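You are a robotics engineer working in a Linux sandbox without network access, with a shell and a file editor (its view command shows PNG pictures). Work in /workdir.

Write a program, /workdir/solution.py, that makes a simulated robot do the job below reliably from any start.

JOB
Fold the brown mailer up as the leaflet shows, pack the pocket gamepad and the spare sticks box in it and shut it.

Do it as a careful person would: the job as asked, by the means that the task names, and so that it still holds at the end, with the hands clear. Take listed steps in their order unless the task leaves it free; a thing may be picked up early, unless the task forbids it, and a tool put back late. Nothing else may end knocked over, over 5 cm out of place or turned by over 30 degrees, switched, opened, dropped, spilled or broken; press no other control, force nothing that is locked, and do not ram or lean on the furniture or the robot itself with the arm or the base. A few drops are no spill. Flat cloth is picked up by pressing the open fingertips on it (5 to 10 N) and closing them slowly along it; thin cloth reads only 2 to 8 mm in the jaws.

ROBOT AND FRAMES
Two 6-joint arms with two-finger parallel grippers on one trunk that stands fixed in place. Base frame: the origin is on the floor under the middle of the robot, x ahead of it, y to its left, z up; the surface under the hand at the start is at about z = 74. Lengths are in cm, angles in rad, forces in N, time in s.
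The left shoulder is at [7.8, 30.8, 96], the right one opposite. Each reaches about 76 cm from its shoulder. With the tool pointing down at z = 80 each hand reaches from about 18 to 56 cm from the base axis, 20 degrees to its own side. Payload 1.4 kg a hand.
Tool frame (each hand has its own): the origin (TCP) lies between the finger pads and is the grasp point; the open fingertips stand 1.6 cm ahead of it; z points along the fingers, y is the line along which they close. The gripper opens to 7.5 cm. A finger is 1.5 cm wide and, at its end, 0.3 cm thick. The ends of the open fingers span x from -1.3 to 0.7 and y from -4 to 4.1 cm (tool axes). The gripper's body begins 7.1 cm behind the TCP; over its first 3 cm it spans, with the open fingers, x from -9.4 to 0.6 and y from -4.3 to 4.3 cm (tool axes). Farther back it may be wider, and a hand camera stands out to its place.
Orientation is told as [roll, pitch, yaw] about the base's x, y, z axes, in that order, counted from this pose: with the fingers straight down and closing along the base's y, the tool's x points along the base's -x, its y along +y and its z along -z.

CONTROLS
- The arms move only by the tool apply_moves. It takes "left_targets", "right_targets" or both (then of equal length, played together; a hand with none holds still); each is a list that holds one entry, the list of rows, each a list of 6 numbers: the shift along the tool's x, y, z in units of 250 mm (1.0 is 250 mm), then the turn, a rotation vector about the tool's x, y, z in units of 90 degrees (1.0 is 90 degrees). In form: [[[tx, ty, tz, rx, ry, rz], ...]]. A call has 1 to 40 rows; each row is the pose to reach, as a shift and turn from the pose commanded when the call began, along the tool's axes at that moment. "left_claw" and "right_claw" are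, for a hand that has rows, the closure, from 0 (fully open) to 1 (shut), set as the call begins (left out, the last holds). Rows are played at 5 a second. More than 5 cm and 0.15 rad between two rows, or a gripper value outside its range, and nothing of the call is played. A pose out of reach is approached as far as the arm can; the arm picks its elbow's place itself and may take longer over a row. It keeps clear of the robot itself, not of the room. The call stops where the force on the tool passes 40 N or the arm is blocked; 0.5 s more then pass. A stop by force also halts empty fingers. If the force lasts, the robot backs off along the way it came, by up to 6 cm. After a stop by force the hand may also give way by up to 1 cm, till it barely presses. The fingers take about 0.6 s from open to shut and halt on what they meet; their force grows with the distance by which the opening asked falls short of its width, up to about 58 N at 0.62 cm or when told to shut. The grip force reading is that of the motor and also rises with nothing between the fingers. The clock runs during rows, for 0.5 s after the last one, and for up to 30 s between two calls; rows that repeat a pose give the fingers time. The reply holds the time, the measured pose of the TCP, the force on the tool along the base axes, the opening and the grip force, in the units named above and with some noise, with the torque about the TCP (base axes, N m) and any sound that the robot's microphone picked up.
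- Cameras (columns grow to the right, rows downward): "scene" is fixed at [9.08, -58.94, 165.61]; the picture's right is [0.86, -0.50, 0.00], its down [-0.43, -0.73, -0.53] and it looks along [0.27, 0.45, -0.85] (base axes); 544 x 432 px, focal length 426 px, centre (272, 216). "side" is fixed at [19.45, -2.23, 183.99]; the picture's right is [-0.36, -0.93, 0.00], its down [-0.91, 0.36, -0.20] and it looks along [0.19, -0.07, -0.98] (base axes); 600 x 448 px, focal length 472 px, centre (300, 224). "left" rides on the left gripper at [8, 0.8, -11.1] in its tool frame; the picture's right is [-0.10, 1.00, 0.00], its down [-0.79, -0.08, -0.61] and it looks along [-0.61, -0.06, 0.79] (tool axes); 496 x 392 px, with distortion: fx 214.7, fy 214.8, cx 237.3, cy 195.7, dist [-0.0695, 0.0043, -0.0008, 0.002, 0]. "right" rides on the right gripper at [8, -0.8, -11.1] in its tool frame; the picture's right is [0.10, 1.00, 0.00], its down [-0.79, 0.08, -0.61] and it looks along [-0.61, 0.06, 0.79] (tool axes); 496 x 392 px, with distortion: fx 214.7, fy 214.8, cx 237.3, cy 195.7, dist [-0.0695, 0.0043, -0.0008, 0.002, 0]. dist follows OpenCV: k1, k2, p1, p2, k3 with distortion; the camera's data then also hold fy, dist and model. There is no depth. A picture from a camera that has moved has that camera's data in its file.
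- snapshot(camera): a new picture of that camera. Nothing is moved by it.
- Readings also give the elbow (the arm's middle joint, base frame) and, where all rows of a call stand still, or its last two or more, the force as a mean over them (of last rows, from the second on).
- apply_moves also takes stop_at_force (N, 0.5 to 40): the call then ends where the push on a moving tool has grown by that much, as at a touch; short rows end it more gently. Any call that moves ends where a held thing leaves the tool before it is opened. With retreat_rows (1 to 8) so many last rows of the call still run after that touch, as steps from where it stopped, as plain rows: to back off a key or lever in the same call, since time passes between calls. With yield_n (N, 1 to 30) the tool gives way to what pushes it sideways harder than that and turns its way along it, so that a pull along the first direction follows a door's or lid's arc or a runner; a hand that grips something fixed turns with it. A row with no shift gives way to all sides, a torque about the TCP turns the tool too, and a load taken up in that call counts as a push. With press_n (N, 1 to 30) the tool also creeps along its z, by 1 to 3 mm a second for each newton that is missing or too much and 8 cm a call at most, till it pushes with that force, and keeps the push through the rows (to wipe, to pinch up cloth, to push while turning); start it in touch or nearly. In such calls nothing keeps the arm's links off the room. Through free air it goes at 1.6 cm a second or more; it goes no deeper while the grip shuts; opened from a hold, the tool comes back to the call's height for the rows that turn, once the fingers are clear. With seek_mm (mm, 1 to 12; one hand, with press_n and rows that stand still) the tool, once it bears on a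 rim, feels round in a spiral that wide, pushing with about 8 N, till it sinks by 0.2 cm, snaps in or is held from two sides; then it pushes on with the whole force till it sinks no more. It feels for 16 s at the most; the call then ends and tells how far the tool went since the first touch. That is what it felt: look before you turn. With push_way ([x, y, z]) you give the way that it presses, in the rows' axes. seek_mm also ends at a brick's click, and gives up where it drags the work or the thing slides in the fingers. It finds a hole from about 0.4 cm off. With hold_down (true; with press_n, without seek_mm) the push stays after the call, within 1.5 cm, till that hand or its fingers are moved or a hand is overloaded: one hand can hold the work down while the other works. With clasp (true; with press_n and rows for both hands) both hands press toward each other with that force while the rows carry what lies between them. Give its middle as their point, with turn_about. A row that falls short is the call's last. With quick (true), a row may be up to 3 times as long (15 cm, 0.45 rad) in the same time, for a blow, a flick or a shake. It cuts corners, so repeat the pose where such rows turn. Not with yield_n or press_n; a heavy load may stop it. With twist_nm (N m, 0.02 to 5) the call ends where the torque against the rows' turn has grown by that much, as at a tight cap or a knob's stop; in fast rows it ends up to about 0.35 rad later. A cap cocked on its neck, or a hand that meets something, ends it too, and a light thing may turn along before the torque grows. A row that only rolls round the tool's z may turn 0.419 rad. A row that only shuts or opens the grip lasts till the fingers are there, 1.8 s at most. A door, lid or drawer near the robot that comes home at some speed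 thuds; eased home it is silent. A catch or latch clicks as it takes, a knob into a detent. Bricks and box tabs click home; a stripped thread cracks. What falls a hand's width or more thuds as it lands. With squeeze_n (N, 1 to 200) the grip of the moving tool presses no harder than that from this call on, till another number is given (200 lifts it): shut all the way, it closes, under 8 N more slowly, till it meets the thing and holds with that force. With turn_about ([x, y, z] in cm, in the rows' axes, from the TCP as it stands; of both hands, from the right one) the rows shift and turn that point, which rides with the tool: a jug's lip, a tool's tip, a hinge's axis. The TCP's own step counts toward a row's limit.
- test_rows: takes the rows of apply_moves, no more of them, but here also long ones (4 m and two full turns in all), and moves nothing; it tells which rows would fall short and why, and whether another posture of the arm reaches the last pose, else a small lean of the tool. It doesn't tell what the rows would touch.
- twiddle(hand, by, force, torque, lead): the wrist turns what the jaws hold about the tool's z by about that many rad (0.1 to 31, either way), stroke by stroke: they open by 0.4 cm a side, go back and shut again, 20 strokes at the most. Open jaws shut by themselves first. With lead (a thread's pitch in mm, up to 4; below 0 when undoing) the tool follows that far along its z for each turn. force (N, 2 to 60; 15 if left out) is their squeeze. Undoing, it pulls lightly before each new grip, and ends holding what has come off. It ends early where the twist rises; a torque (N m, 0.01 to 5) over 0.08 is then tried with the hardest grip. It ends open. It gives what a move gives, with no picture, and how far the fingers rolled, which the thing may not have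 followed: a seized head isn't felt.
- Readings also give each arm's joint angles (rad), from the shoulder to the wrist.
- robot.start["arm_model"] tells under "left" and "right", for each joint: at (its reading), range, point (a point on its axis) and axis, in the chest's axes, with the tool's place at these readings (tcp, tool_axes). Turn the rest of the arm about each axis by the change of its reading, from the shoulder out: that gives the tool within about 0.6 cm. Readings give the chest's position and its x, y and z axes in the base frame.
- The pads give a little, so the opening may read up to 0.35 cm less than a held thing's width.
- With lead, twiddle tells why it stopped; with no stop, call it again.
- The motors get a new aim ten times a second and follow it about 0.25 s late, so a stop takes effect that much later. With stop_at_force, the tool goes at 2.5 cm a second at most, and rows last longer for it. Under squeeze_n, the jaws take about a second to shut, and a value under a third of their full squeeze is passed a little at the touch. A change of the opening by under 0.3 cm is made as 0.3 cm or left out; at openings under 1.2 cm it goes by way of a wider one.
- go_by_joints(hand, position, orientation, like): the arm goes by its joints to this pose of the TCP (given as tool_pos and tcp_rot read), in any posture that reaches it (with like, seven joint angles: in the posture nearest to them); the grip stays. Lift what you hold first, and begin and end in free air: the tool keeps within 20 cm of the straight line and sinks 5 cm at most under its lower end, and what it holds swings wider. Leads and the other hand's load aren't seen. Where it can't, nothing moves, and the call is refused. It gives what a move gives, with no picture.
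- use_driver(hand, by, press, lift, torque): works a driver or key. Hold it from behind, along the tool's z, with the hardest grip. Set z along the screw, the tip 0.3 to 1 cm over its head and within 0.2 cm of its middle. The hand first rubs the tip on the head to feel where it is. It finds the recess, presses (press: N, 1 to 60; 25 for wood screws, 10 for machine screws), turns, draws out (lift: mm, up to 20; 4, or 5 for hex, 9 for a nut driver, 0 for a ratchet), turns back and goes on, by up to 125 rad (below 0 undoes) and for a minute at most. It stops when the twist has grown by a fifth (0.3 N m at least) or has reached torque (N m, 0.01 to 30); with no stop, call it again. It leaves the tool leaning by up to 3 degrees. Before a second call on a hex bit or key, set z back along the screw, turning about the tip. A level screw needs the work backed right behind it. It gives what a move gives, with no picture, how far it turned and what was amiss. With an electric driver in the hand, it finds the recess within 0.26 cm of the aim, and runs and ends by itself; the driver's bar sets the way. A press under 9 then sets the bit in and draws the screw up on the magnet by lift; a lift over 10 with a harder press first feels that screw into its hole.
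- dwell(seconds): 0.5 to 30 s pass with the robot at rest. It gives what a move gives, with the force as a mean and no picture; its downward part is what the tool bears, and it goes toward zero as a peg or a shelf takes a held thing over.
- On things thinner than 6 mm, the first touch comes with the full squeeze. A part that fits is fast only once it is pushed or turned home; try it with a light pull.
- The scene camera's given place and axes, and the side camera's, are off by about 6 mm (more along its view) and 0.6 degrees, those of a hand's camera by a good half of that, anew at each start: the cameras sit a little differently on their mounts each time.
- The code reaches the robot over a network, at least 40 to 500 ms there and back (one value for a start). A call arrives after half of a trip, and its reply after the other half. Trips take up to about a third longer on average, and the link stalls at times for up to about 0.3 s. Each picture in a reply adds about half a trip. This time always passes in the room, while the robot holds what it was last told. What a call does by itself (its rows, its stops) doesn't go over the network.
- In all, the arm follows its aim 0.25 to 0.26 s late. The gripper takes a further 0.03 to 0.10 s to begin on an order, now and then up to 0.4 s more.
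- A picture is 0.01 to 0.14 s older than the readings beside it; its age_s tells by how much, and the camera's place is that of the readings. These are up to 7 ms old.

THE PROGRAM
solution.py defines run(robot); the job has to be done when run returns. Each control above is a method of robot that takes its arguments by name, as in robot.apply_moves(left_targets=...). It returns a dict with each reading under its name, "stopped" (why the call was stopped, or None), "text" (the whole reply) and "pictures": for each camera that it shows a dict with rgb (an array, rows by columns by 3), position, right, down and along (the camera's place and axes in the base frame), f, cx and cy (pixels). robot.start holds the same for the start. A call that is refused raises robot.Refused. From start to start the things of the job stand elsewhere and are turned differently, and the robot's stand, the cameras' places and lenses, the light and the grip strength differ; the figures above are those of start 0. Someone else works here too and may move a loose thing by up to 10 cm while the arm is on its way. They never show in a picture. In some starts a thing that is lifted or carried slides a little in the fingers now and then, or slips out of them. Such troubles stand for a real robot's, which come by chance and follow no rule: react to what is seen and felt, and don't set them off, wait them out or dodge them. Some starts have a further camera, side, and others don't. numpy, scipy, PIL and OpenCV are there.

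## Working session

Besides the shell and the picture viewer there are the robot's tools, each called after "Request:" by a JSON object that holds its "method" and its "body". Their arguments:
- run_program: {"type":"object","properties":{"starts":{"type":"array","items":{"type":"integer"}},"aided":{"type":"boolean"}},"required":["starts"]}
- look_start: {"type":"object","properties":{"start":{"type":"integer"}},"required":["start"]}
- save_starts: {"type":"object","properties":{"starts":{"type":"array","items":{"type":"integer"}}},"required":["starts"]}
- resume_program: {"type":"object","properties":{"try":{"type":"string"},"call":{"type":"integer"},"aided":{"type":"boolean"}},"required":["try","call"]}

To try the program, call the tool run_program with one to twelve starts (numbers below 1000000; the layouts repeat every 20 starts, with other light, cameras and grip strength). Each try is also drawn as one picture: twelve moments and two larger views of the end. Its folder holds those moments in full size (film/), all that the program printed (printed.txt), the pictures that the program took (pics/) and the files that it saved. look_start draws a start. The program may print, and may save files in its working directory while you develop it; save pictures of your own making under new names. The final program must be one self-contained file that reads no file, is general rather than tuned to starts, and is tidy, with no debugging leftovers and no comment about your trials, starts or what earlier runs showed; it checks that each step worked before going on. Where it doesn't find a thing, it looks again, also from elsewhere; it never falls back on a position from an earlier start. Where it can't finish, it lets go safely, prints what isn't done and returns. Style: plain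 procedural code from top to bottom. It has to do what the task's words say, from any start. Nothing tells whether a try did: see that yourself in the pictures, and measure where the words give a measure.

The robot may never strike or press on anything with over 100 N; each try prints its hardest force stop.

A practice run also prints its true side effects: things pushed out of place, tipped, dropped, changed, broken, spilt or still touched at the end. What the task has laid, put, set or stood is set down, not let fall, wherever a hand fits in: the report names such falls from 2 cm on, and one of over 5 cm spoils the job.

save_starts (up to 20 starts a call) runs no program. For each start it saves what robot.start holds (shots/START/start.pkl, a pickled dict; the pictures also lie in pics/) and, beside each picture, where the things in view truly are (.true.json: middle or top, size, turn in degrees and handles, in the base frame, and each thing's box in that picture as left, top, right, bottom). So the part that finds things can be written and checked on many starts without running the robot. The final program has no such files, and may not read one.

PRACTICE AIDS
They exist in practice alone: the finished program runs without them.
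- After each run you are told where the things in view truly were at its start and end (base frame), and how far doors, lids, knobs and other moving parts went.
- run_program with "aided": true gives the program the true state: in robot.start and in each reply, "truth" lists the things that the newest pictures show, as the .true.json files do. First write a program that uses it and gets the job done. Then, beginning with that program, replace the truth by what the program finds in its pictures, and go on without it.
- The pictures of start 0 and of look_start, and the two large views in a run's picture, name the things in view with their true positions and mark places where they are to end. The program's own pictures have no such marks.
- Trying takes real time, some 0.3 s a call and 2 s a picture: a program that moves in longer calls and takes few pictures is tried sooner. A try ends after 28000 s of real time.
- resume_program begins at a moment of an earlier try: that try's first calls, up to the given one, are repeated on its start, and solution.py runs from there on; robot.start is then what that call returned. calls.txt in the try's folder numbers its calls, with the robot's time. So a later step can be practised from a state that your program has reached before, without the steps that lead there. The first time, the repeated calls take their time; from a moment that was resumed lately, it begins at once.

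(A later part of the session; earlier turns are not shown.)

```bash
cd /workdir && ls && ls runs | tail -5 && cat src/arm.py
```

```text
__pycache__
geo.py
lib0.py
mk.sh
mock.py
mont.py
pics
plan.py
runs
shots
solution.py
src
st.py
start0
t
016_start12
017_start12
018_start12
019_start12
020_start12
import numpy as np
import cv2
from scipy.spatial.transform import Rotation

HANDS = ("left", "right")
SIDE = {"left": 1, "right": -1}
DOWN = np.diag([-1.0, 1.0, -1.0])
TIP = np.array([0.0, 0.0, 1.6])
JOINTS = [0, 1, 3, 4, 5, 6]
STIFFNESS = np.array([60.0, 62, 60, 10, 10, 9])
TABLE = 74.0
S = {}


class GiveUp(Exception):
    pass


def expm(v):
    return cv2.Rodrigues(np.asarray(v, float))[0]


def rotvec(R):
    return Rotation.from_matrix(R).as_rotvec()


def rot(axis, deg):
    return expm(np.eye(3)["xyz".index(axis)] * np.radians(deg))


def pose(p=(0, 0, 0), R=np.eye(3)):
    T = np.eye(4)
    T[:3, :3] = R
    T[:3, 3] = p
    return T


def inv(T):
    return pose(-T[:3, :3].T @ T[:3, 3], T[:3, :3].T)


def carry(T, pts):
    return np.asarray(pts, float) @ T[:3, :3].T + T[:3, 3]


def square(R):
    u, _, vt = np.linalg.svd(R)
    return u @ vt


def read_pose(r, hand):
    return pose(r[hand + "_tool_pos"], Rotation.from_euler("xyz", r[hand + "_tcp_rot"]).as_matrix() @ DOWN)


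def fk(hand, q):
    """Tool pose, joint points and joint axes of the ideal arm."""
    m = S["arm"][hand]
    T = pose(S["chest"])
    pts, axes = [], []
    for k in range(6):
        p, a = m["point"][k], m["axis"][k]
        pts.append(T[:3, :3] @ p + T[:3, 3])
        axes.append(T[:3, :3] @ a)
        R = expm(a * (q[k] - m["at"][k]))
        T = T @ pose(p - R @ p, R)
    return T @ m["tool"], np.array(pts), np.array(axes)


def ik(hand, goal, q0=None):
    """Joint angles of the ideal arm for a tool pose, and how far they miss it."""
    lim = S["arm"][hand]["range"]
    if q0 is None:
        w = carry(goal, [-4.4, 0, -16.6]) - S["chest"] - S["arm"][hand]["point"][0]
        q0 = [-SIDE[hand] * np.arctan2(w[1], w[0]), 0.6, 1.7, 0.5, 1.57, 0.0]
    q = np.array(q0, float)
    for _ in range(40):
        T, pts, axes = fk(hand, q)
        e = np.r_[goal[:3, 3] - T[:3, 3], 15 * rotvec(goal[:3, :3] @ T[:3, :3].T)]
        if np.linalg.norm(e) < 0.005:
            break
        J = np.vstack([np.cross(axes, T[:3, 3] - pts).T, 15 * axes.T])
        d = np.linalg.solve(J.T @ J + 0.5 * np.eye(6), J.T @ e)
        q = np.clip(q + d * min(1, 0.5 / (np.abs(d).max() + 1e-9)), lim[:, 0], lim[:, 1])
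    return q, np.linalg.norm(e)


def weight_torques(hand, q):
    T, p, a = fk(hand, q)
    places = np.array([p[0], (p[1] + p[2]) / 2, (p[2] + p[3]) / 2, (p[3] + p[4]) / 2, carry(T, [-4.4, 0, -15]), carry(T, [-3.5, 0, -9])])
    kg = np.array([0, 1.4, 1.0, 0.45, 0.4, 0.65])
    levers = np.array([kg[j:] @ (places[j:] - p[j]) for j in range(6)]) / 100
    return np.sum(a * np.cross(levers, [0, 0, -9.81]), 1)


# An arm's errors: joint offsets, sag per N m, backlash (all in degrees), shift and turn of its foot, turn of its camera.
ERROR_MEAN = np.r_[np.zeros(6), 0, 0.05, 0.08, 0.5, 0.6, 0.1, 0.17, 0.06, 0.03, 0.01, 0.05, 0.02, np.zeros(12)]
ERROR_SPREAD = np.r_[1, 1, 1, 2, 3, 3, 0.01, 0.05, 0.08, 0.12, 0.25, 0.1, [0.04] * 6, [0.7] * 3, [0.5] * 3, [0.4] * 3, [0.05] * 3]


def joint_errors(hand, q, lean, p):
    return np.radians(p[:6] + p[6:12] * weight_torques(hand, q) + p[12:18] * lean)


def foot_error(p):
    at = np.array([30.0, 0, 75])
    R = expm(np.radians(p[21:24]))
    return pose(at + p[18:21] - R @ at, R)


def true_pose(hand, q, lean=0.0, p=None):
    """Where the tool truly is at these joint readings; lean is the side of the backlash that each joint is on."""
    p = S["errors"][hand] if p is None else p
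    return foot_error(p) @ fk(hand, q + joint_errors(hand, q, lean, p))[0]


def joints_for(hand, T, q0=None):
    """The joint readings at which the tool truly is at T."""
    p = S["errors"][hand]
    q, miss = ik(hand, inv(foot_error(p)) @ T, q0)
    return q - joint_errors(hand, q, 0.0, p), miss


def joints(hand):
    return np.array(S["reply"][hand + "_joint angles"])[JOINTS]


def leaning(hand):
    return np.clip((joints(hand) - S["told"][hand]) / np.radians(0.2), -1, 1)


def where(hand):
    """The tool's true pose now. What bends the motors beyond their friction also bends the links."""
    q = joints(hand)
    bent = q - S["told"][hand]
    load = STIFFNESS * (bent - np.clip(bent, -S["drag"][hand], S["drag"][hand]))
    return true_pose(hand, q + np.radians(S["errors"][hand][6:12]) * load, leaning(hand))


def begin(robot):
    r = robot.start
    S.update(robot=robot, chest=np.array(r["chest position"]), reply=r, arm={}, errors={}, told={}, aim={}, goal={}, way={}, drag={})
    for h in HANDS:
        m = r["arm_model"][h]
        axes = np.array(m["axis"])[JOINTS]
        S["arm"][h] = dict(at=np.array(m["at"])[JOINTS], point=np.array(m["point"])[JOINTS], range=np.array(m["range"])[JOINTS],
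                           axis=axes / np.linalg.norm(axes, axis=1)[:, None], tool=pose(m["tcp"], square(np.array(m["tool_axes"]).T)))
        S["errors"][h] = ERROR_MEAN.copy()
        S["drag"][h] = np.radians([0.22, 0.85, 0.55, 0.55, 0.42, 0.36])
        start_from_here(h)


def spot(tip, yaw=0, lean=(0, 0), push=(0, 0, 0), step=2.5, side=1, frame=None):
    """A waypoint: the point between the fingertips, the hand's turn and its lean toward x and y (degrees), the force that it
    is to push with, and the cm a row on the way there. It is given in a frame (x, y, yaw) on the table, by default the
    mailer's; side -1 mirrors it."""
    x, y, turn = S["box"] if frame is None else frame
    w = np.r_[tip, yaw, lean, push, step] * [1, side, 1, side, 1, side, 1, side, 1, 1]
    for k in (0, 4, 6):
        w[k:k + 2] = rot("z", turn)[:2, :2] @ w[k:k + 2]
    return w + [x, y, TABLE, turn, 0, 0, 0, 0, 0, 0]


def attitude(yaw, lean):
    return expm(np.radians([-lean[1], lean[0], 0])) @ rot("z", yaw) @ DOWN


def tool(w):
    R = attitude(w[3], w[4:6])
    return pose(w[:3] - R @ TIP, R)


def start_from_here(hand):
    S["told"][hand] = S["aim"][hand] = joints(hand)
    S["way"][hand] = np.zeros(6)
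    T = where(hand)
    tilt = np.cross([0, 0, 1], -T[:3, 2])
    tilt *= np.arccos(np.clip(-T[2, 2], -1, 1)) / (np.linalg.norm(tilt) + 1e-9)
    yaw = rotvec(expm(-tilt) @ T[:3, :3] @ DOWN)[2]
    S["goal"][hand] = np.r_[carry(T, TIP), np.degrees([yaw, tilt[1], -tilt[0]]), 0, 0, 0, 2.5]


def jump(hand, w):
    """Go through free air to a waypoint, by the joints."""
    q, miss = joints_for(hand, tool(w))
    if miss > 0.3:
        raise GiveUp("the %s hand can't reach %s" % (hand, w[:3].round()))
    N = fk(hand, q)[0]
    S["reply"] = S["robot"].go_by_joints(
        hand=hand, position=N[:3, 3].tolist(), like=np.insert(q, 2, 0).tolist(),
        orientation=Rotation.from_matrix(N[:3, :3] @ DOWN).as_euler("xyz").tolist())
    S["told"][hand] = S["aim"][hand] = q
    S["way"][hand] = np.zeros(6)
    S["goal"][hand] = w


def send(rows, claws, **options):
    """Play rows of joint angles, the same number for each hand."""
    rows = {h: [S["told"][h]] + list(qs) for h, qs in rows.items()}
    total = 0
    while total < len(next(iter(rows.values()))) - 1:
        steps = [inv(fk(h, qs[total])[0]) @ fk(h, qs[total + 1])[0] for h, qs in rows.items()]
        if any(np.linalg.norm(D[:3, 3]) > 4.9 or np.linalg.norm(rotvec(D[:3, :3])) > 0.147 for D in steps):
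            for qs in rows.values():
                qs.insert(total + 1, (qs[total] + qs[total + 1]) / 2)
        else:
            total += 1
    rows = {h: qs[1:] for h, qs in rows.items()}
    for first in range(0, total, 40):
        args = dict(options)
        for h, qs in rows.items():
            back = inv(fk(h, S["told"][h])[0])
            steps = [back @ fk(h, q)[0] for q in qs[first:first + 40]]
            args[h + "_targets"] = [[np.r_[D[:3, 3] / 25, rotvec(D[:3, :3]) / (np.pi / 2)].tolist() for D in steps]]
            if h in claws and first == 0:
                args[h + "_claw"] = float(claws[h])
        S["reply"] = S["robot"].apply_moves(**args)
        for h, qs in rows.items():
            S["told"][h] = qs[first:first + 40][-1]
        short = [line for line in S["reply"]["text"].split("\n") if "out of reach" in line]
        if S["reply"]["stopped"] or short:
            print("move cut short:", S["reply"]["stopped"] or short[0])
            for h in rows:
                start_from_here(h)
            return False
    return True


def move(paths, claws={}, rest=0, **options):
    """Take each hand through its list of waypoints. The joints are soft, so each is told more than it should do: by what
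    the push will bend it, and by its friction."""
    count = max(len(p) for p in paths.values())
    ways = {h: [S["goal"][h]] + list(p) + [p[-1]] * (count - len(p)) for h, p in paths.items()}
    rows = {h: [] for h in paths}
    for i in range(count):
        parts = 1
        for w in ways.values():
            d = w[i + 1] - w[i]
            parts = max(parts, np.linalg.norm(d[:3]) / w[i + 1][9], np.linalg.norm(d[3:6]) / 7.5, np.linalg.norm(d[6:9]) / 4)
        for h, w in ways.items():
            for t in np.linspace(0, 1, int(np.ceil(parts - 0.05)) + 1)[1:]:
                goal = w[i] + t * (w[i + 1] - w[i])
                q, miss = joints_for(h, tool(goal), S["aim"][h])
                if miss > 0.5:
                    raise GiveUp("the %s hand can't reach %s" % (h, goal[:3].round()))
                T, points, axes = fk(h, q)
                q = q + np.cross(axes, carry(T, TIP) - points) @ goal[6:9] / 100 * (1 / STIFFNESS + np.radians(S["errors"][h][6:12]))
                S["way"][h] = np.clip(S["way"][h] + (q - S["aim"][h]) / np.radians(0.08), -1, 1)
                S["aim"][h], S["goal"][h] = q, goal
                rows[h].append(q + S["way"][h] * (S["drag"][h] + np.radians(S["errors"][h][12:18])))
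    return send({h: qs + [qs[-1]] * rest for h, qs in rows.items()}, claws, **options)


def tip_at(hand):
    """Where the point between the fingertips truly is, in the mailer's frame."""
    return carry(inv(flat_pose(*S["box"])) @ where(hand), TIP)


def flat_pose(x, y, yaw):
    return pose([x, y, TABLE], rot("z", yaw))


def off_goal(hand):
    return carry(where(hand), TIP) - S["goal"][hand][:3]
```

```bash
cd /workdir && cat src/cam.py src/model.py src/fit0.py src/calib.py src/dbg.py
```

```text
def cam_pose(pic):
    u, _, vt = np.linalg.svd(np.array([pic["right"], pic["down"], pic["along"]]).T)
    return pose(pic["position"], u @ vt)


def project(pic, pts):
    """Pixels of points given in the camera's own frame."""
    z = np.maximum(pts[..., 2], 0.5)
    x, y = pts[..., 0] / z, pts[..., 1] / z
    if "dist" in pic:
        k1, k2, p1, p2, k3 = pic["dist"]
        r2 = np.minimum(x * x + y * y, 4.0)
        g = 1 + r2 * (k1 + r2 * (k2 + r2 * k3))
        x, y = x * g + 2 * p1 * x * y + p2 * (r2 + 2 * x * x), y * g + p1 * (r2 + 2 * y * y) + 2 * p2 * x * y
    return np.stack([pic["f"] * x + pic["cx"], pic.get("fy", pic["f"]) * y + pic["cy"]], -1)


def rays(pic, uv):
    K = np.array([[pic["f"], 0, pic["cx"]], [0, pic.get("fy", pic["f"]), pic["cy"]], [0, 0, 1]])
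    xy = cv2.undistortPoints(np.asarray(uv, float).reshape(-1, 1, 2), K, np.array(pic.get("dist", np.zeros(5)), float))
    return np.c_[xy[:, 0], np.ones(len(xy))]


# The mailer's own frame: origin under the middle of its floor, x toward the lid, y to the left, z up.
CARD = 0.3


def make_panels():
    """name: (parent, a point on the crease, the way out from the crease, outline in the flat blank)."""
    P = {"floor": (None, (0, 0), (1, 0), [(-5.66, -9.82), (5.66, -9.82), (5.66, 9.82), (-5.66, 9.82)])}
    for n, e in (("front", -1), ("back", 1)):
        P[n] = ("floor", (5.66 * e, 0), (e, 0), [(5.66 * e, -9.5), (11.95 * e, -9.5), (11.95 * e, 9.5), (5.66 * e, 9.5)])
    P["lid"] = ("back", (11.95, 0), (1, 0), [(11.95, -8.67), (22.95, -8.67), (22.95, 8.67), (11.95, 8.67)])
    half = [(22.95, 8.2), (26.5, 8.2), (27.55, 7.92), (28.32, 7.15), (28.6, 6.1)]
    P["tuck"] = ("lid", (22.95, 0), (1, 0), half + [(x, -y) for x, y in half[::-1]])
    for n, s in (("L", 1), ("R", -1)):
        for wall, e in (("front", -1), ("back", 1)):
            ear = [(6.0, 9.5), (6.0, 14.3), (6.4, 14.7), (10.1, 14.7), (11.5, 12.3), (11.7, 9.5)]
            P[wall + n] = (wall, (0, 9.5 * s), (0, s), [(x * e, y * s) for x, y in ear])
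        for kind, parent, y0, y1, x0, x1 in (("outer", "floor", 9.82, 16.13, 5.8, 5.8), ("top", "outer" + n, 16.13, 16.8, 5.4, 5.35),
                                             ("inner", "top" + n, 16.8, 22.9, 5.35, 5.05)):
            P[kind + n] = (parent, (0, y0 * s), (0, s), [(-x0, y0 * s), (-x1, y1 * s), (x1, y1 * s), (x0, y0 * s)])
        wing = [(12.25, 8.67), (12.45, 9.6), (12.9, 10.6), (14.3, 12.25), (16.9, 14.1), (20.3, 14.1), (22.2, 8.67)]
        P["wing" + n] = ("lid", (0, 8.67 * s), (0, s), [(x, y * s) for x, y in wing])
    return P


PANELS = make_panels()
CREASES = [n for n in PANELS if n != "floor"]


def frames(angles):
    """Where each panel of the flat blank goes with the creases at these angles (degrees)."""
    F = {"floor": np.eye(4)}
    for n in CREASES:
        parent, at, out, _ = PANELS[n]
        R = expm(np.array([out[1], -out[0], 0.0]) * np.radians(angles.get(n, 0.0)))
        p = np.array([at[0], at[1], CARD / 2])
        F[n] = F[parent] @ pose(p - R @ p, R)
    return F


def make_edges(gap=0.6):
    """Points along the cut edges: panel, place in the flat blank, and the way out of the card."""
    rows = []
    for k, (n, (_, _, _, outline)) in enumerate(PANELS.items()):
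        pts = np.array(outline, float)
        lines = [(a, b, pts.mean(0), 1) for a, b in zip(pts[:-1], pts[1:])]
        if n == "floor":
            lines = [(np.array([1.9 * e, y * s]), np.array([4.05 * e, y * s]), np.array([3 * e, 9.17 * s]), -1)
                     for e in (1, -1) for s in (1, -1) for y in (8.93,)]
        elif n in ("back", "lid") or n[:3] == "top":
            lines = []
        elif n == "front":
            arc = [np.array([-11.95 + 1.1 * np.cos(a), 1.1 * np.sin(a)]) for a in np.radians([-75, -37, 0, 37, 75])]
            lines = [(np.array([-11.95, 1.3 * s]), np.array([-11.95, 9.4 * s]), pts.mean(0), 1) for s in (1, -1)]
            lines += [(a, b, np.array([-11.95, 0]), -1) for a, b in zip(arc[:-1], arc[1:])]
        elif n[:5] == "outer":
            lines = [lines[0], lines[2]]
        elif n[:5] == "inner":
            y = pts[1, 1]
            lines = [lines[0], lines[2]] + [(np.array([a, y]), np.array([b, y]), pts.mean(0), 1) for a, b in ((-5, -4.2), (-1.7, 1.7), (4.2, 5))]
        for a, b, middle, sign in lines:
            count = max(1, int(round(np.linalg.norm(b - a) / gap)))
            out = np.array([b[1] - a[1], a[0] - b[0]]) / np.linalg.norm(b - a)
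            out *= sign * np.sign(out @ (a - middle))
            rows += [[k, *(a + (b - a) * (i + 0.5) / count), *out] for i in range(count)]
    return np.array(rows)


EDGES = make_edges()


def sample(img, uv):
    uv = uv.astype(np.float32) - np.float32(0.5)
    return cv2.remap(img, uv[..., 0], uv[..., 1], cv2.INTER_LINEAR, borderMode=cv2.BORDER_REPLICATE)


def flat_fit(pic, CB, reaches=(25, 18, 12, 8, 5, 3, 2, 2)):
    im = cv2.GaussianBlur(pic["rgb"].astype(np.float32), (0, 0), 0.7)
    red = im[..., 0]
    warm = np.clip((np.log((red + 8) / (im[..., 2] + 8)) - 0.15) / 0.25, 0, 1) * np.clip((red - 45) / 30, 0, 1)
    blue = np.clip((np.log((im[..., 2] + 8) / (red + 8)) - 0.1) / 0.2, 0, 1)
    H, W = red.shape
    P = np.c_[EDGES[:, 1:3], np.full(len(EDGES), CARD)]
    N = np.c_[EDGES[:, 3:5], np.zeros(len(EDGES))]
    Tg = np.cross(N, [0, 0, 1])
    for reach in reaches:
        Q = carry(CB, P)
        uv = project(pic, Q)
        t = project(pic, carry(CB, P + 0.1 * Tg)) - uv
        n = np.c_[t[:, 1], -t[:, 0]] / (np.linalg.norm(t, axis=1)[:, None] + 1e-9)
        n *= np.sign(np.sum(n * (project(pic, carry(CB, P + 0.1 * N)) - uv), 1))[:, None]
        d = np.arange(-reach - 4, reach + 4.01, 0.5)
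        line = uv[:, None] + d[None, :, None] * n[:, None]
        r, w, b = sample(red, line), sample(warm, line), sample(blue, line)
        g = (r[:, 7:-9] - r[:, 9:-7]) / (r[:, 4:-12] + 20) * w[:, 3:-13]
        if reach > 4:
            g = g * np.maximum(b[:, 16:], b[:, 12:-4])
        d = d[8:-8]
        k = np.argmax(g * np.exp(-0.5 * (d / reach) ** 2), 1)
        i = np.arange(len(k))
        k1 = np.clip(k, 1, len(d) - 2)
        den = g[i, k1 - 1] - 2 * g[i, k1] + g[i, k1 + 1]
        off = d[k1] + 0.25 * np.clip((g[i, k1 - 1] - g[i, k1 + 1]) / np.minimum(den, -1e-6), -2, 2)
        ok = (g[i, k] > 0.06) & (uv[:, 0] > 3) & (uv[:, 0] < W - 3) & (uv[:, 1] > 3) & (uv[:, 1] < H - 3) & (Q[:, 2] > 3)
        J = np.stack([np.sum((project(pic, Q + 1e-3 * dq) - uv) * n, 1) / 1e-3 for dq in
                      [np.eye(3)[j] for j in range(3)] + [np.cross(np.eye(3)[j], Q) for j in range(3)]], 1)
        x = np.zeros(6)
        for _ in range(6):
            e = off - J @ x
            wt = ok / (1 + (e / max(0.5, reach / 4)) ** 2)
            A = J.T @ (wt[:, None] * J) + np.diag([1, 1, 1, 100, 100, 100]) * reach ** 2 / 4
            x = np.linalg.solve(A, J.T @ (wt * off))
        CB = pose(x[:3], expm(x[3:])) @ CB
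    e = off - J @ x
    return CB, ok & (np.abs(e) < 1), e, uv


def tip_pixel(gray, guess):
    x0, y0 = int(guess[0]) - 16, int(guess[1]) - 16
    g = cv2.resize(gray[y0:y0 + 36, x0:x0 + 32].astype(np.float32), None, fx=6, fy=6, interpolation=cv2.INTER_CUBIC)
    dark, bright = np.percentile(g, 3), np.median(g[:24])
    _, labels, stats, _ = cv2.connectedComponentsWithStats((g < (dark + bright) / 2).astype(np.uint8))
    ys, xs = np.nonzero(labels == 1 + np.argmax(stats[1:, 4]))
    return np.array([x0 + (xs[ys <= ys.min() + 6].mean() + 0.5) / 6, y0 + ys.min() / 6])


def camera_mount(hand, views):
    """The camera's pose on the tool, from where the open fingertips show in its pictures."""
    M = np.mean([inv(fk(hand, v["q"])[0]) @ cam_pose(v["pic"]) for v in views], 0)
    M[:3, :3] = square(M[:3, :3])
    gray = np.max([v["pic"]["rgb"].max(-1) for v in views], 0)
    A, b = np.zeros((3, 3)), np.zeros(3)
    for tip in ([0.58, 3.93, 1.6], [0.58, -3.93, 1.6]):
        d = M[:3, :3] @ rays(views[0]["pic"], tip_pixel(gray, project(views[0]["pic"], carry(inv(M), tip))))[0]
        across = np.eye(3) - np.outer(d, d) / (d @ d)
        A, b = A + across, b + across @ tip
    return pose(np.linalg.solve(A, b), M[:3, :3])


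def calibrate(views, box):
    """Fit both arms' errors and the blank's place to what the hand cameras saw of the flat blank."""
    mounts = {h: camera_mount(h, views[h]) for h in HANDS}
    n = len(ERROR_MEAN)

    def misfit(z):
        out = []
        for k, h in enumerate(HANDS):
            p = ERROR_MEAN + ERROR_SPREAD * z[k * n:k * n + n]
            M = mounts[h] @ pose(p[27:30], expm(np.radians(p[24:27])))
            for v in views[h]:
                D = inv(true_pose(h, v["q"], v["lean"], p)) @ flat_pose(*(box + z[-3:])) @ inv(v["seen"]) @ inv(M)
                out.append(np.r_[(carry(D, TIP) - TIP) / 0.06, np.degrees(rotvec(D[:3, :3])) / 0.13])
        return np.concatenate(out)

    z = np.zeros(2 * n + 3)
    prior = np.diag(np.r_[np.ones(2 * n), [0.01] * 3])
    for _ in range(3):
        e = misfit(z)
        J = np.stack([(misfit(z + 0.01 * d) - e) / 0.01 for d in np.eye(len(z))], 1)
        z = z - np.linalg.solve(J.T @ J + prior, J.T @ e + prior @ z)
    S["mount"] = {}
    for k, h in enumerate(HANDS):
        p = S["errors"][h] = ERROR_MEAN + ERROR_SPREAD * z[k * n:k * n + n]
        S["mount"][h] = mounts[h] @ pose(p[27:30], expm(np.radians(p[24:27])))
        start_from_here(h)
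    S["box"] = box + z[-3:]
    return misfit(z).reshape(-1, 6)


import pickle, base64, zlib
np.set_printoptions(precision=2, suppress=True, linewidth=200)
LOG = []
SHORT = {"front wall": "front", "back wall": "back", "lid": "lid", "tuck flap": "tuck"}
for _n, _k in (("left", "L"), ("right", "R")):
    SHORT.update({_n + " " + a: b + _k for a, b in {"front ear": "front", "back ear": "back", "outer wall": "outer", "wall top": "top", "inner wall": "inner", "lid wing": "wing"}.items()})


def truth_of(r):
    ang, box = {}, None
    for t in r.get("truth") or []:
        if t["name"] == "brown mailer":
            box = np.r_[t["centre"], t["yaw"] + 90, t["tilt"]]
        elif t["name"][13:] in SHORT and "now" in t:
            ang[SHORT[t["name"][13:]]] = t["now"]
    return box, ang


def tell(tag=""):
    r = S["reply"]
    box, ang = truth_of(r)
    print("%s t=%.0f" % (tag, r["time_s"]), fm(box[[0, 1, 3, 4]]) if box is not None else "", " ".join("%s=%.0f" % kv for kv in sorted(ang.items()) if abs(kv[1]) > 0.5),
          "|", *["%s%s off%s F%s" % (h[0], fm(tip_at(h)), fm(off_goal(h)), fm(r[h + "_contact_force"], 0)) for h in HANDS], *[l for l in r["text"].split("\n") if "sound" in l or "click" in l or "heard" in l])


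def state():
    return {k: v for k, v in S.items() if k not in ("robot", "reply")}


def snap(cam, tag=""):
    r = S["robot"].snapshot(camera=cam)
    LOG.append(dict(tag=tag, cam=cam, pic=r["pictures"][cam], truth=r.get("truth"), last={k: v for k, v in S["reply"].items() if k not in ("pictures", "truth")}, S=state()))
    pickle.dump(LOG[-1], open("snap%03d.pkl" % (len(LOG) - 1), "wb"))
    return r


def mark(name):
    r = S["reply"] = S["robot"].dwell(seconds=0.5)
    pickle.dump(dict(state(), _t=r["time_s"], _n=S["robot"]._n - 1), open("state_%s.pkl" % name, "wb"))
    print("MARK", name, "call", S["robot"]._n - 1, "t", r["time_s"])


def restore(robot):
    S.update(pickle.loads(zlib.decompress(base64.b64decode(SAVED))))
    S.update(robot=robot, reply=robot.start)
    if "time_s" not in robot.start:
        S["reply"] = robot.dwell(seconds=0.5)
    if np.shape(S["box"]) == (4, 4):
        B = S["box"]
        S["box"] = np.array([B[0, 3], B[1, 3], np.degrees(np.arctan2(B[1, 0], B[0, 0]))])
        for h in HANDS:
            keep = {k: S[k][h] for k in ("told", "aim", "way")}
            start_from_here(h)
            for k in keep:
                S[k][h] = keep[k]


def ang(name):
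    return truth_of(S["reply"])[1].get(name, 75.0)


def fm(v, n=1):
    return "(" + ",".join("%.*f" % (n, x) for x in v) + ")"
```

```bash
cd /workdir && cat src/e4.py src/e5.py src/e7.py mk.sh mock.py st.py mont.py
```

```text
def run(robot):
    begin(robot)
    b = truth_of(robot.start)[0]
    box = np.array([b[0], b[1], b[3]])
    B = flat_pose(*box)
    views = {h: [] for h in HANDS}
    for h in HANDS:
        jump(h, tool((25, 40 * SIDE[h], 92)))
    for h in HANDS:
        s = SIDE[h]
        for p, yaw, pitch, roll in [((2, 6, 12), 0, 0, 0), ((0, 6, 8), -80, -25, 0), ((3, 12, 7), -30, 15, -25), ((-3, 0, 8), -50, 5, 25), ((10, 3, 7), -20, -30, -20), ((-4, 12, 6), 20, 0, -30)]:
            T = B @ tool((p[0], p[1] * s, p[2]), yaw * s, pitch, roll * s)
            jump(h, T)
            send({h: [S["told"][h]]}, {})
            pic = snap(h, "cal")["pictures"][h]
            seen, ok, e, _ = flat_fit(pic, inv(cam_pose(pic)) @ B, (35, 30, 25, 18, 12, 8, 5, 3, 2, 2, 2))
            views[h].append(dict(q=joints(h), lean=leaning(h), pic=pic, seen=seen, lag=joints(h) - S["told"][h]))
            print(ok.sum(), np.degrees(views[h][-1]["lag"]))
        jump(h, tool((28, 25 * s, 88)))
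    print(calibrate(views, box))
    print(S["errors"], S["box"], S["mount"])
    mark("cal")
    B = S["box"]
    # tracking test and touch heights
    for h in HANDS:
        s = SIDE[h]
        move({h: [B @ tool((0, 5 * s, 5))]}, {h: 1})
        tell("free")
        for p in [(2, 5, 5), (2, 7, 5), (2, 7, 3), (0, 7, 3), (0, 6.5, 3), (0, 6.5, 1.5)]:
            move({h: [B @ tool((p[0], p[1] * s, p[2]))]})
            print(p, off_goal(h), np.degrees(joints(h) - S["aim"][h]))
        for z in (0.9, 0.6, 0.3, 0, -0.3, -0.8, -1.5):
            move({h: [B @ tool((0, 6.5 * s, z))]}, rest=1)
            print(z, carry(inv(B) @ where(h), TIP), S["reply"][h + "_contact_force"])
        snap(h, "touch")
        move({h: [B @ tool((0, 6.5 * s, 3)), B @ tool((0, 20 * s, 10))]})
    mark("touched")


import time
def run(robot):
    restore(robot)
    B = S["box"]
    def L(y, z, roll=0):
        return B @ tool((8.3, y, z), 0, 0, roll)
    def pos(h="left"):
        return carry(inv(B) @ where(h), TIP)
    move({"right": [B @ tool((8.5, -7, 2), 0, -10, 10)], "left": [L(15.6, 2)]}, {"left": 1, "right": 1}, step=3, turn=0.13)
    move({"right": [B @ tool((8.5, -7, -1.0), 0, -10, 10)], "left": [L(15.4, 1.0)]}, step=0.4)
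    snap("left"); tell("down")
    def at(a, r, d=0.35):
        roll = -30
        a = np.radians(a)
        return L(9.5 + r * np.cos(a) + d * np.sin(a), 0.15 + r * np.sin(a) - d * np.cos(a), roll)
    pre = 1.7
    move({"left": [L(15.4, 1.0), L(15.3, 0.15), L(14.9 - pre, 0.15)]}, step=0.3); tell("push %s" % pos())
    def arc(a, pre, h=0, roll=0):
        a = np.radians(a)
        return L(9.5 + 5.2 * np.cos(a) + 0.2 - pre, 0.15 + 5.2 * np.sin(a) - h, roll)
    move({"left": [arc(a, pre) for a in (15, 30, 45)]}, step=0.5); tell("arc %s" % pos())
    if ang("backL") < 35:
        return
    move({"left": [arc(45, -2.5), arc(20, -1.5, 1.2, -30)]}, step=1.5); tell("free")
    if ang("backL") < 12:
        return
    for a1, hold in ((90, 0), (90, 0), (90, 8), (120, 0), (150, 0), (180, 0), (195, 0), (195, 8)):
        a0 = ang("backL")
        path = [arc(min(a0, 60), -1.0, 1.3, -30)] + [arc(a, 0.8, 1.3, -30) for a in np.arange(a0, 75, 12)] + [at(a, 4.0) for a in np.linspace(80, a1, 1 + (a1 - 80) // 10)]
        move({"left": path}, step=1.0, turn=0.14)
        tell("fold %d %s" % (a1, pos()))
        if ang("backL") < 70:
            return
        if hold:
            S["reply"] = robot.dwell(seconds=hold); tell("held")
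        move({"left": [at(a, 4.2) for a in np.linspace(a1, 60, 4)] + [at(35, 7)]}, step=2, turn=0.14)
        tell("back %s" % pos())
    S["reply"] = robot.dwell(seconds=8); tell("later")
    mark("a")


def dirs(a):
    return np.cos(np.radians(a)), np.sin(np.radians(a))


def run(robot):
    restore(robot)
    def hold(z, push=(0, 0, 0), step=2.5):
        return spot((2, -1.5, z), 90, (-4, -24), push, step)
    def notch(X, Y, z, tilt=0, push=(0, 0, 0), step=2.5):
        return spot((X, Y, z), -90, (-tilt, 4), push, step)
    move({"right": [hold(4), hold(1.3), hold(0.5, step=0.4), hold(0.5, (0, 0, -14))],
          "left": [notch(12.6, 11.6, 4), notch(12.6, 11.6, 1.3), notch(12.6, 11.6, 1.0), notch(12.6, 11.6, 1.0)]}, {"left": 1, "right": 1})
    snap("left"); tell("down")
    for F, t0 in ((3, 0), (3, -12), (5, -12)):
        move({"left": [notch(12.6, 11.6, 1.0, t0), notch(12.5, 11.5, 0.15, t0, step=0.3), notch(11.8, 11.0, 0.15, t0, step=0.3)]}); tell("near")
        move({"left": [notch(11.8, 11.0, 0.15, t0, push=(-F, 0, 0))]})
        snap("left"); tell("push")
        for a in (2, 4, 8, 16, 30):
            c, s = dirs(a)
            move({"left": [notch(5.66 + 6.1 * c, 11.0, 0.15 + 6.1 * s, t0, (-F * c, 0, -F * s), 0.3)]})
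            tell("arc %d" % a)
            if tip_at("left")[0] < 10.3:
                break
        else:
            break
        move({"left": [notch(10, 11.6, 2.0, t0), notch(12.6, 11.6, 2.0, t0)]})
    snap("left")
    mark("a")
#!/bin/bash
cd /workdir; cat src/arm.py src/cam.py src/model.py src/fit0.py src/calib.py src/dbg.py src/saved.py "$@" > solution.py; python3 -m py_compile solution.py; date
import sys,os,pickle,numpy as np,io,contextlib
sys.path.insert(0,'/workdir')
import solution as P
from solution import *
os.makedirs('/tmp/mk',exist_ok=True); os.chdir('/tmp/mk')
class Mock:
    class Refused(Exception): pass
    def __init__(s):
        s.r0=pickle.load(open('/workdir/shots/12/start.pkl','rb')); s._n=1; s.t=0
        if hasattr(P,'SAVED'): S.update(pickle.loads(zlib.decompress(base64.b64decode(SAVED))))
        s.q={h:S['told'][h].copy() for h in HANDS}; s.open={h:7.5 for h in HANDS}; s.trace=[]
        s.start=s.reply()
    def reply(s):
        r=dict(s.r0); r.update(time_s=s.t,text='',truth=[]); s._n+=1; s.t+=0.3
        for h in HANDS: r[h+'_joint angles']=np.insert(s.q[h],2,0); r[h+'_opening']=s.open[h]
        return r
    def apply_moves(s,**a):
        rows={}
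        for h in HANDS:
            if h+'_claw' in a: s.open[h]=7.5*(1-a[h+'_claw'])
            if h+'_targets' in a:
                T0=fk(h,s.q[h])[0]; rows[h]=[]; q=s.q[h]
                for r in a[h+'_targets'][0]:
                    q,m=ik(h,T0@pose(np.array(r[:3])*25,expm(np.array(r[3:])*np.pi/2)),q); rows[h].append(q)
        for i in range(len(next(iter(rows.values())))):
            for h in rows: s.q[h]=rows[h][i]
            s.t+=0.2; s.trace.append((s._n,dict(s.q),dict(s.open)))
        s.t+=0.5
        return s.reply()
    def go_by_joints(s,hand,position,orientation,like):
        s.q[hand]=np.array(like)[JOINTS]; s.t+=1.5; s.trace.append((s._n,dict(s.q),dict(s.open))); return s.reply()
    def dwell(s,seconds): s.t+=seconds; return s.reply()
    def snapshot(s,camera): return s.reply()
m=Mock()
buf=io.StringIO()
try:
    with contextlib.redirect_stdout(buf): P.run(m)
except Exception:
    print(buf.getvalue()[-300:]); raise
print('mock ok: time %.0f calls %d'%(m.t,m._n))
for h in HANDS:
    Q=np.array([t[1][h] for t in m.trace]); print(h,'min',Q.min(0),'max',Q.max(0))
pickle.dump(m.trace,open('/tmp/mk/trace.pkl','wb'))

import geo,lib0
lib0.S.update(S)
bad={}
for n,q,op in m.trace:
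    C={h:geo.cloud(h,q[h],op[h]) for h in HANDS}
    for h in HANDS:
        d,k=geo.trunk_gap(C[h]); key=(n,h+' trunk')
        if d<1.8 and d<bad.get(key,(9,))[0]: bad[key]=(round(float(d),1),str(k))
        k=(C[h][0][:,2]<75)&~np.char.startswith(C[h][1],'f0')&~np.char.startswith(C[h][1],'f1')
        if k.any(): bad[(n,h+' table')]=(round(float(C[h][0][k,2].min()-74),1),str(C[h][1][k][0]))
    d,a,b=geo.arm_gap(C['left'],C['right'])
    if d<2 and d<bad.get((n,'arms'),(9,))[0]: bad[(n,'arms')]=(round(float(d),1),str(a),str(b))
for k,v in bad.items(): print('  NEAR',k,v)
import sys,glob,pickle,zlib,base64
run=sys.argv[1].split('_')
d=glob.glob(f'/workdir/runs/{int(run[0]):03d}_*'+('start'+run[1] if len(run)>1 else ''))[0]
b=open(d+f'/state_{sys.argv[2]}.pkl','rb').read()
s=pickle.loads(b); print(d,'call',s['_n'],'t',s['_t'])
open('/workdir/src/saved.py','w').write('\n\nSAVED = "%s"\n'%base64.b64encode(zlib.compress(b)).decode())
import sys,pickle,glob,cv2,numpy as np
def load(run):
    run=str(run).split('_'); d=glob.glob(f'/workdir/runs/{int(run[0]):03d}_*'+('start'+run[1] if len(run)>1 else ''))[0]
    return [pickle.load(open(f,'rb')) for f in sorted(glob.glob(d+'/**/snap*.pkl',recursive=True))]
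def mont(ims,cols,out='/workdir/t/a.png',size=None):
    if size is None: size=(ims[0].shape[1],ims[0].shape[0])
    ims=[cv2.resize(i,size,interpolation=cv2.INTER_CUBIC if size[0]>i.shape[1] else cv2.INTER_AREA) for i in ims]
    while len(ims)%cols: ims.append(np.zeros_like(ims[0]))
    cv2.imwrite(out,np.vstack([np.hstack(ims[i:i+cols]) for i in range(0,len(ims),cols)]))
if __name__=='__main__':
    L=load(sys.argv[1]); cols=int(sys.argv[2]); sc=float(sys.argv[3])
    idx=range(len(L)) if len(sys.argv)<5 else eval('np.r_['+sys.argv[4]+']')
    ims=[]
    for i in idx:
        im=L[i]['pic']['rgb'][:,:,::-1].copy()
        im=(255*(im/255.)**0.8).astype(np.uint8)
        im=cv2.resize(im,(int(496*sc),int(392*sc)),interpolation=cv2.INTER_CUBIC if sc>=1 else cv2.INTER_AREA)
        cv2.putText(im,f"{i} {L[i]['cam'][0]} {L[i]['tag']}",(4,16),0,0.5,(0,255,255),1)
        ims.append(im)
    mont(ims,cols)
```

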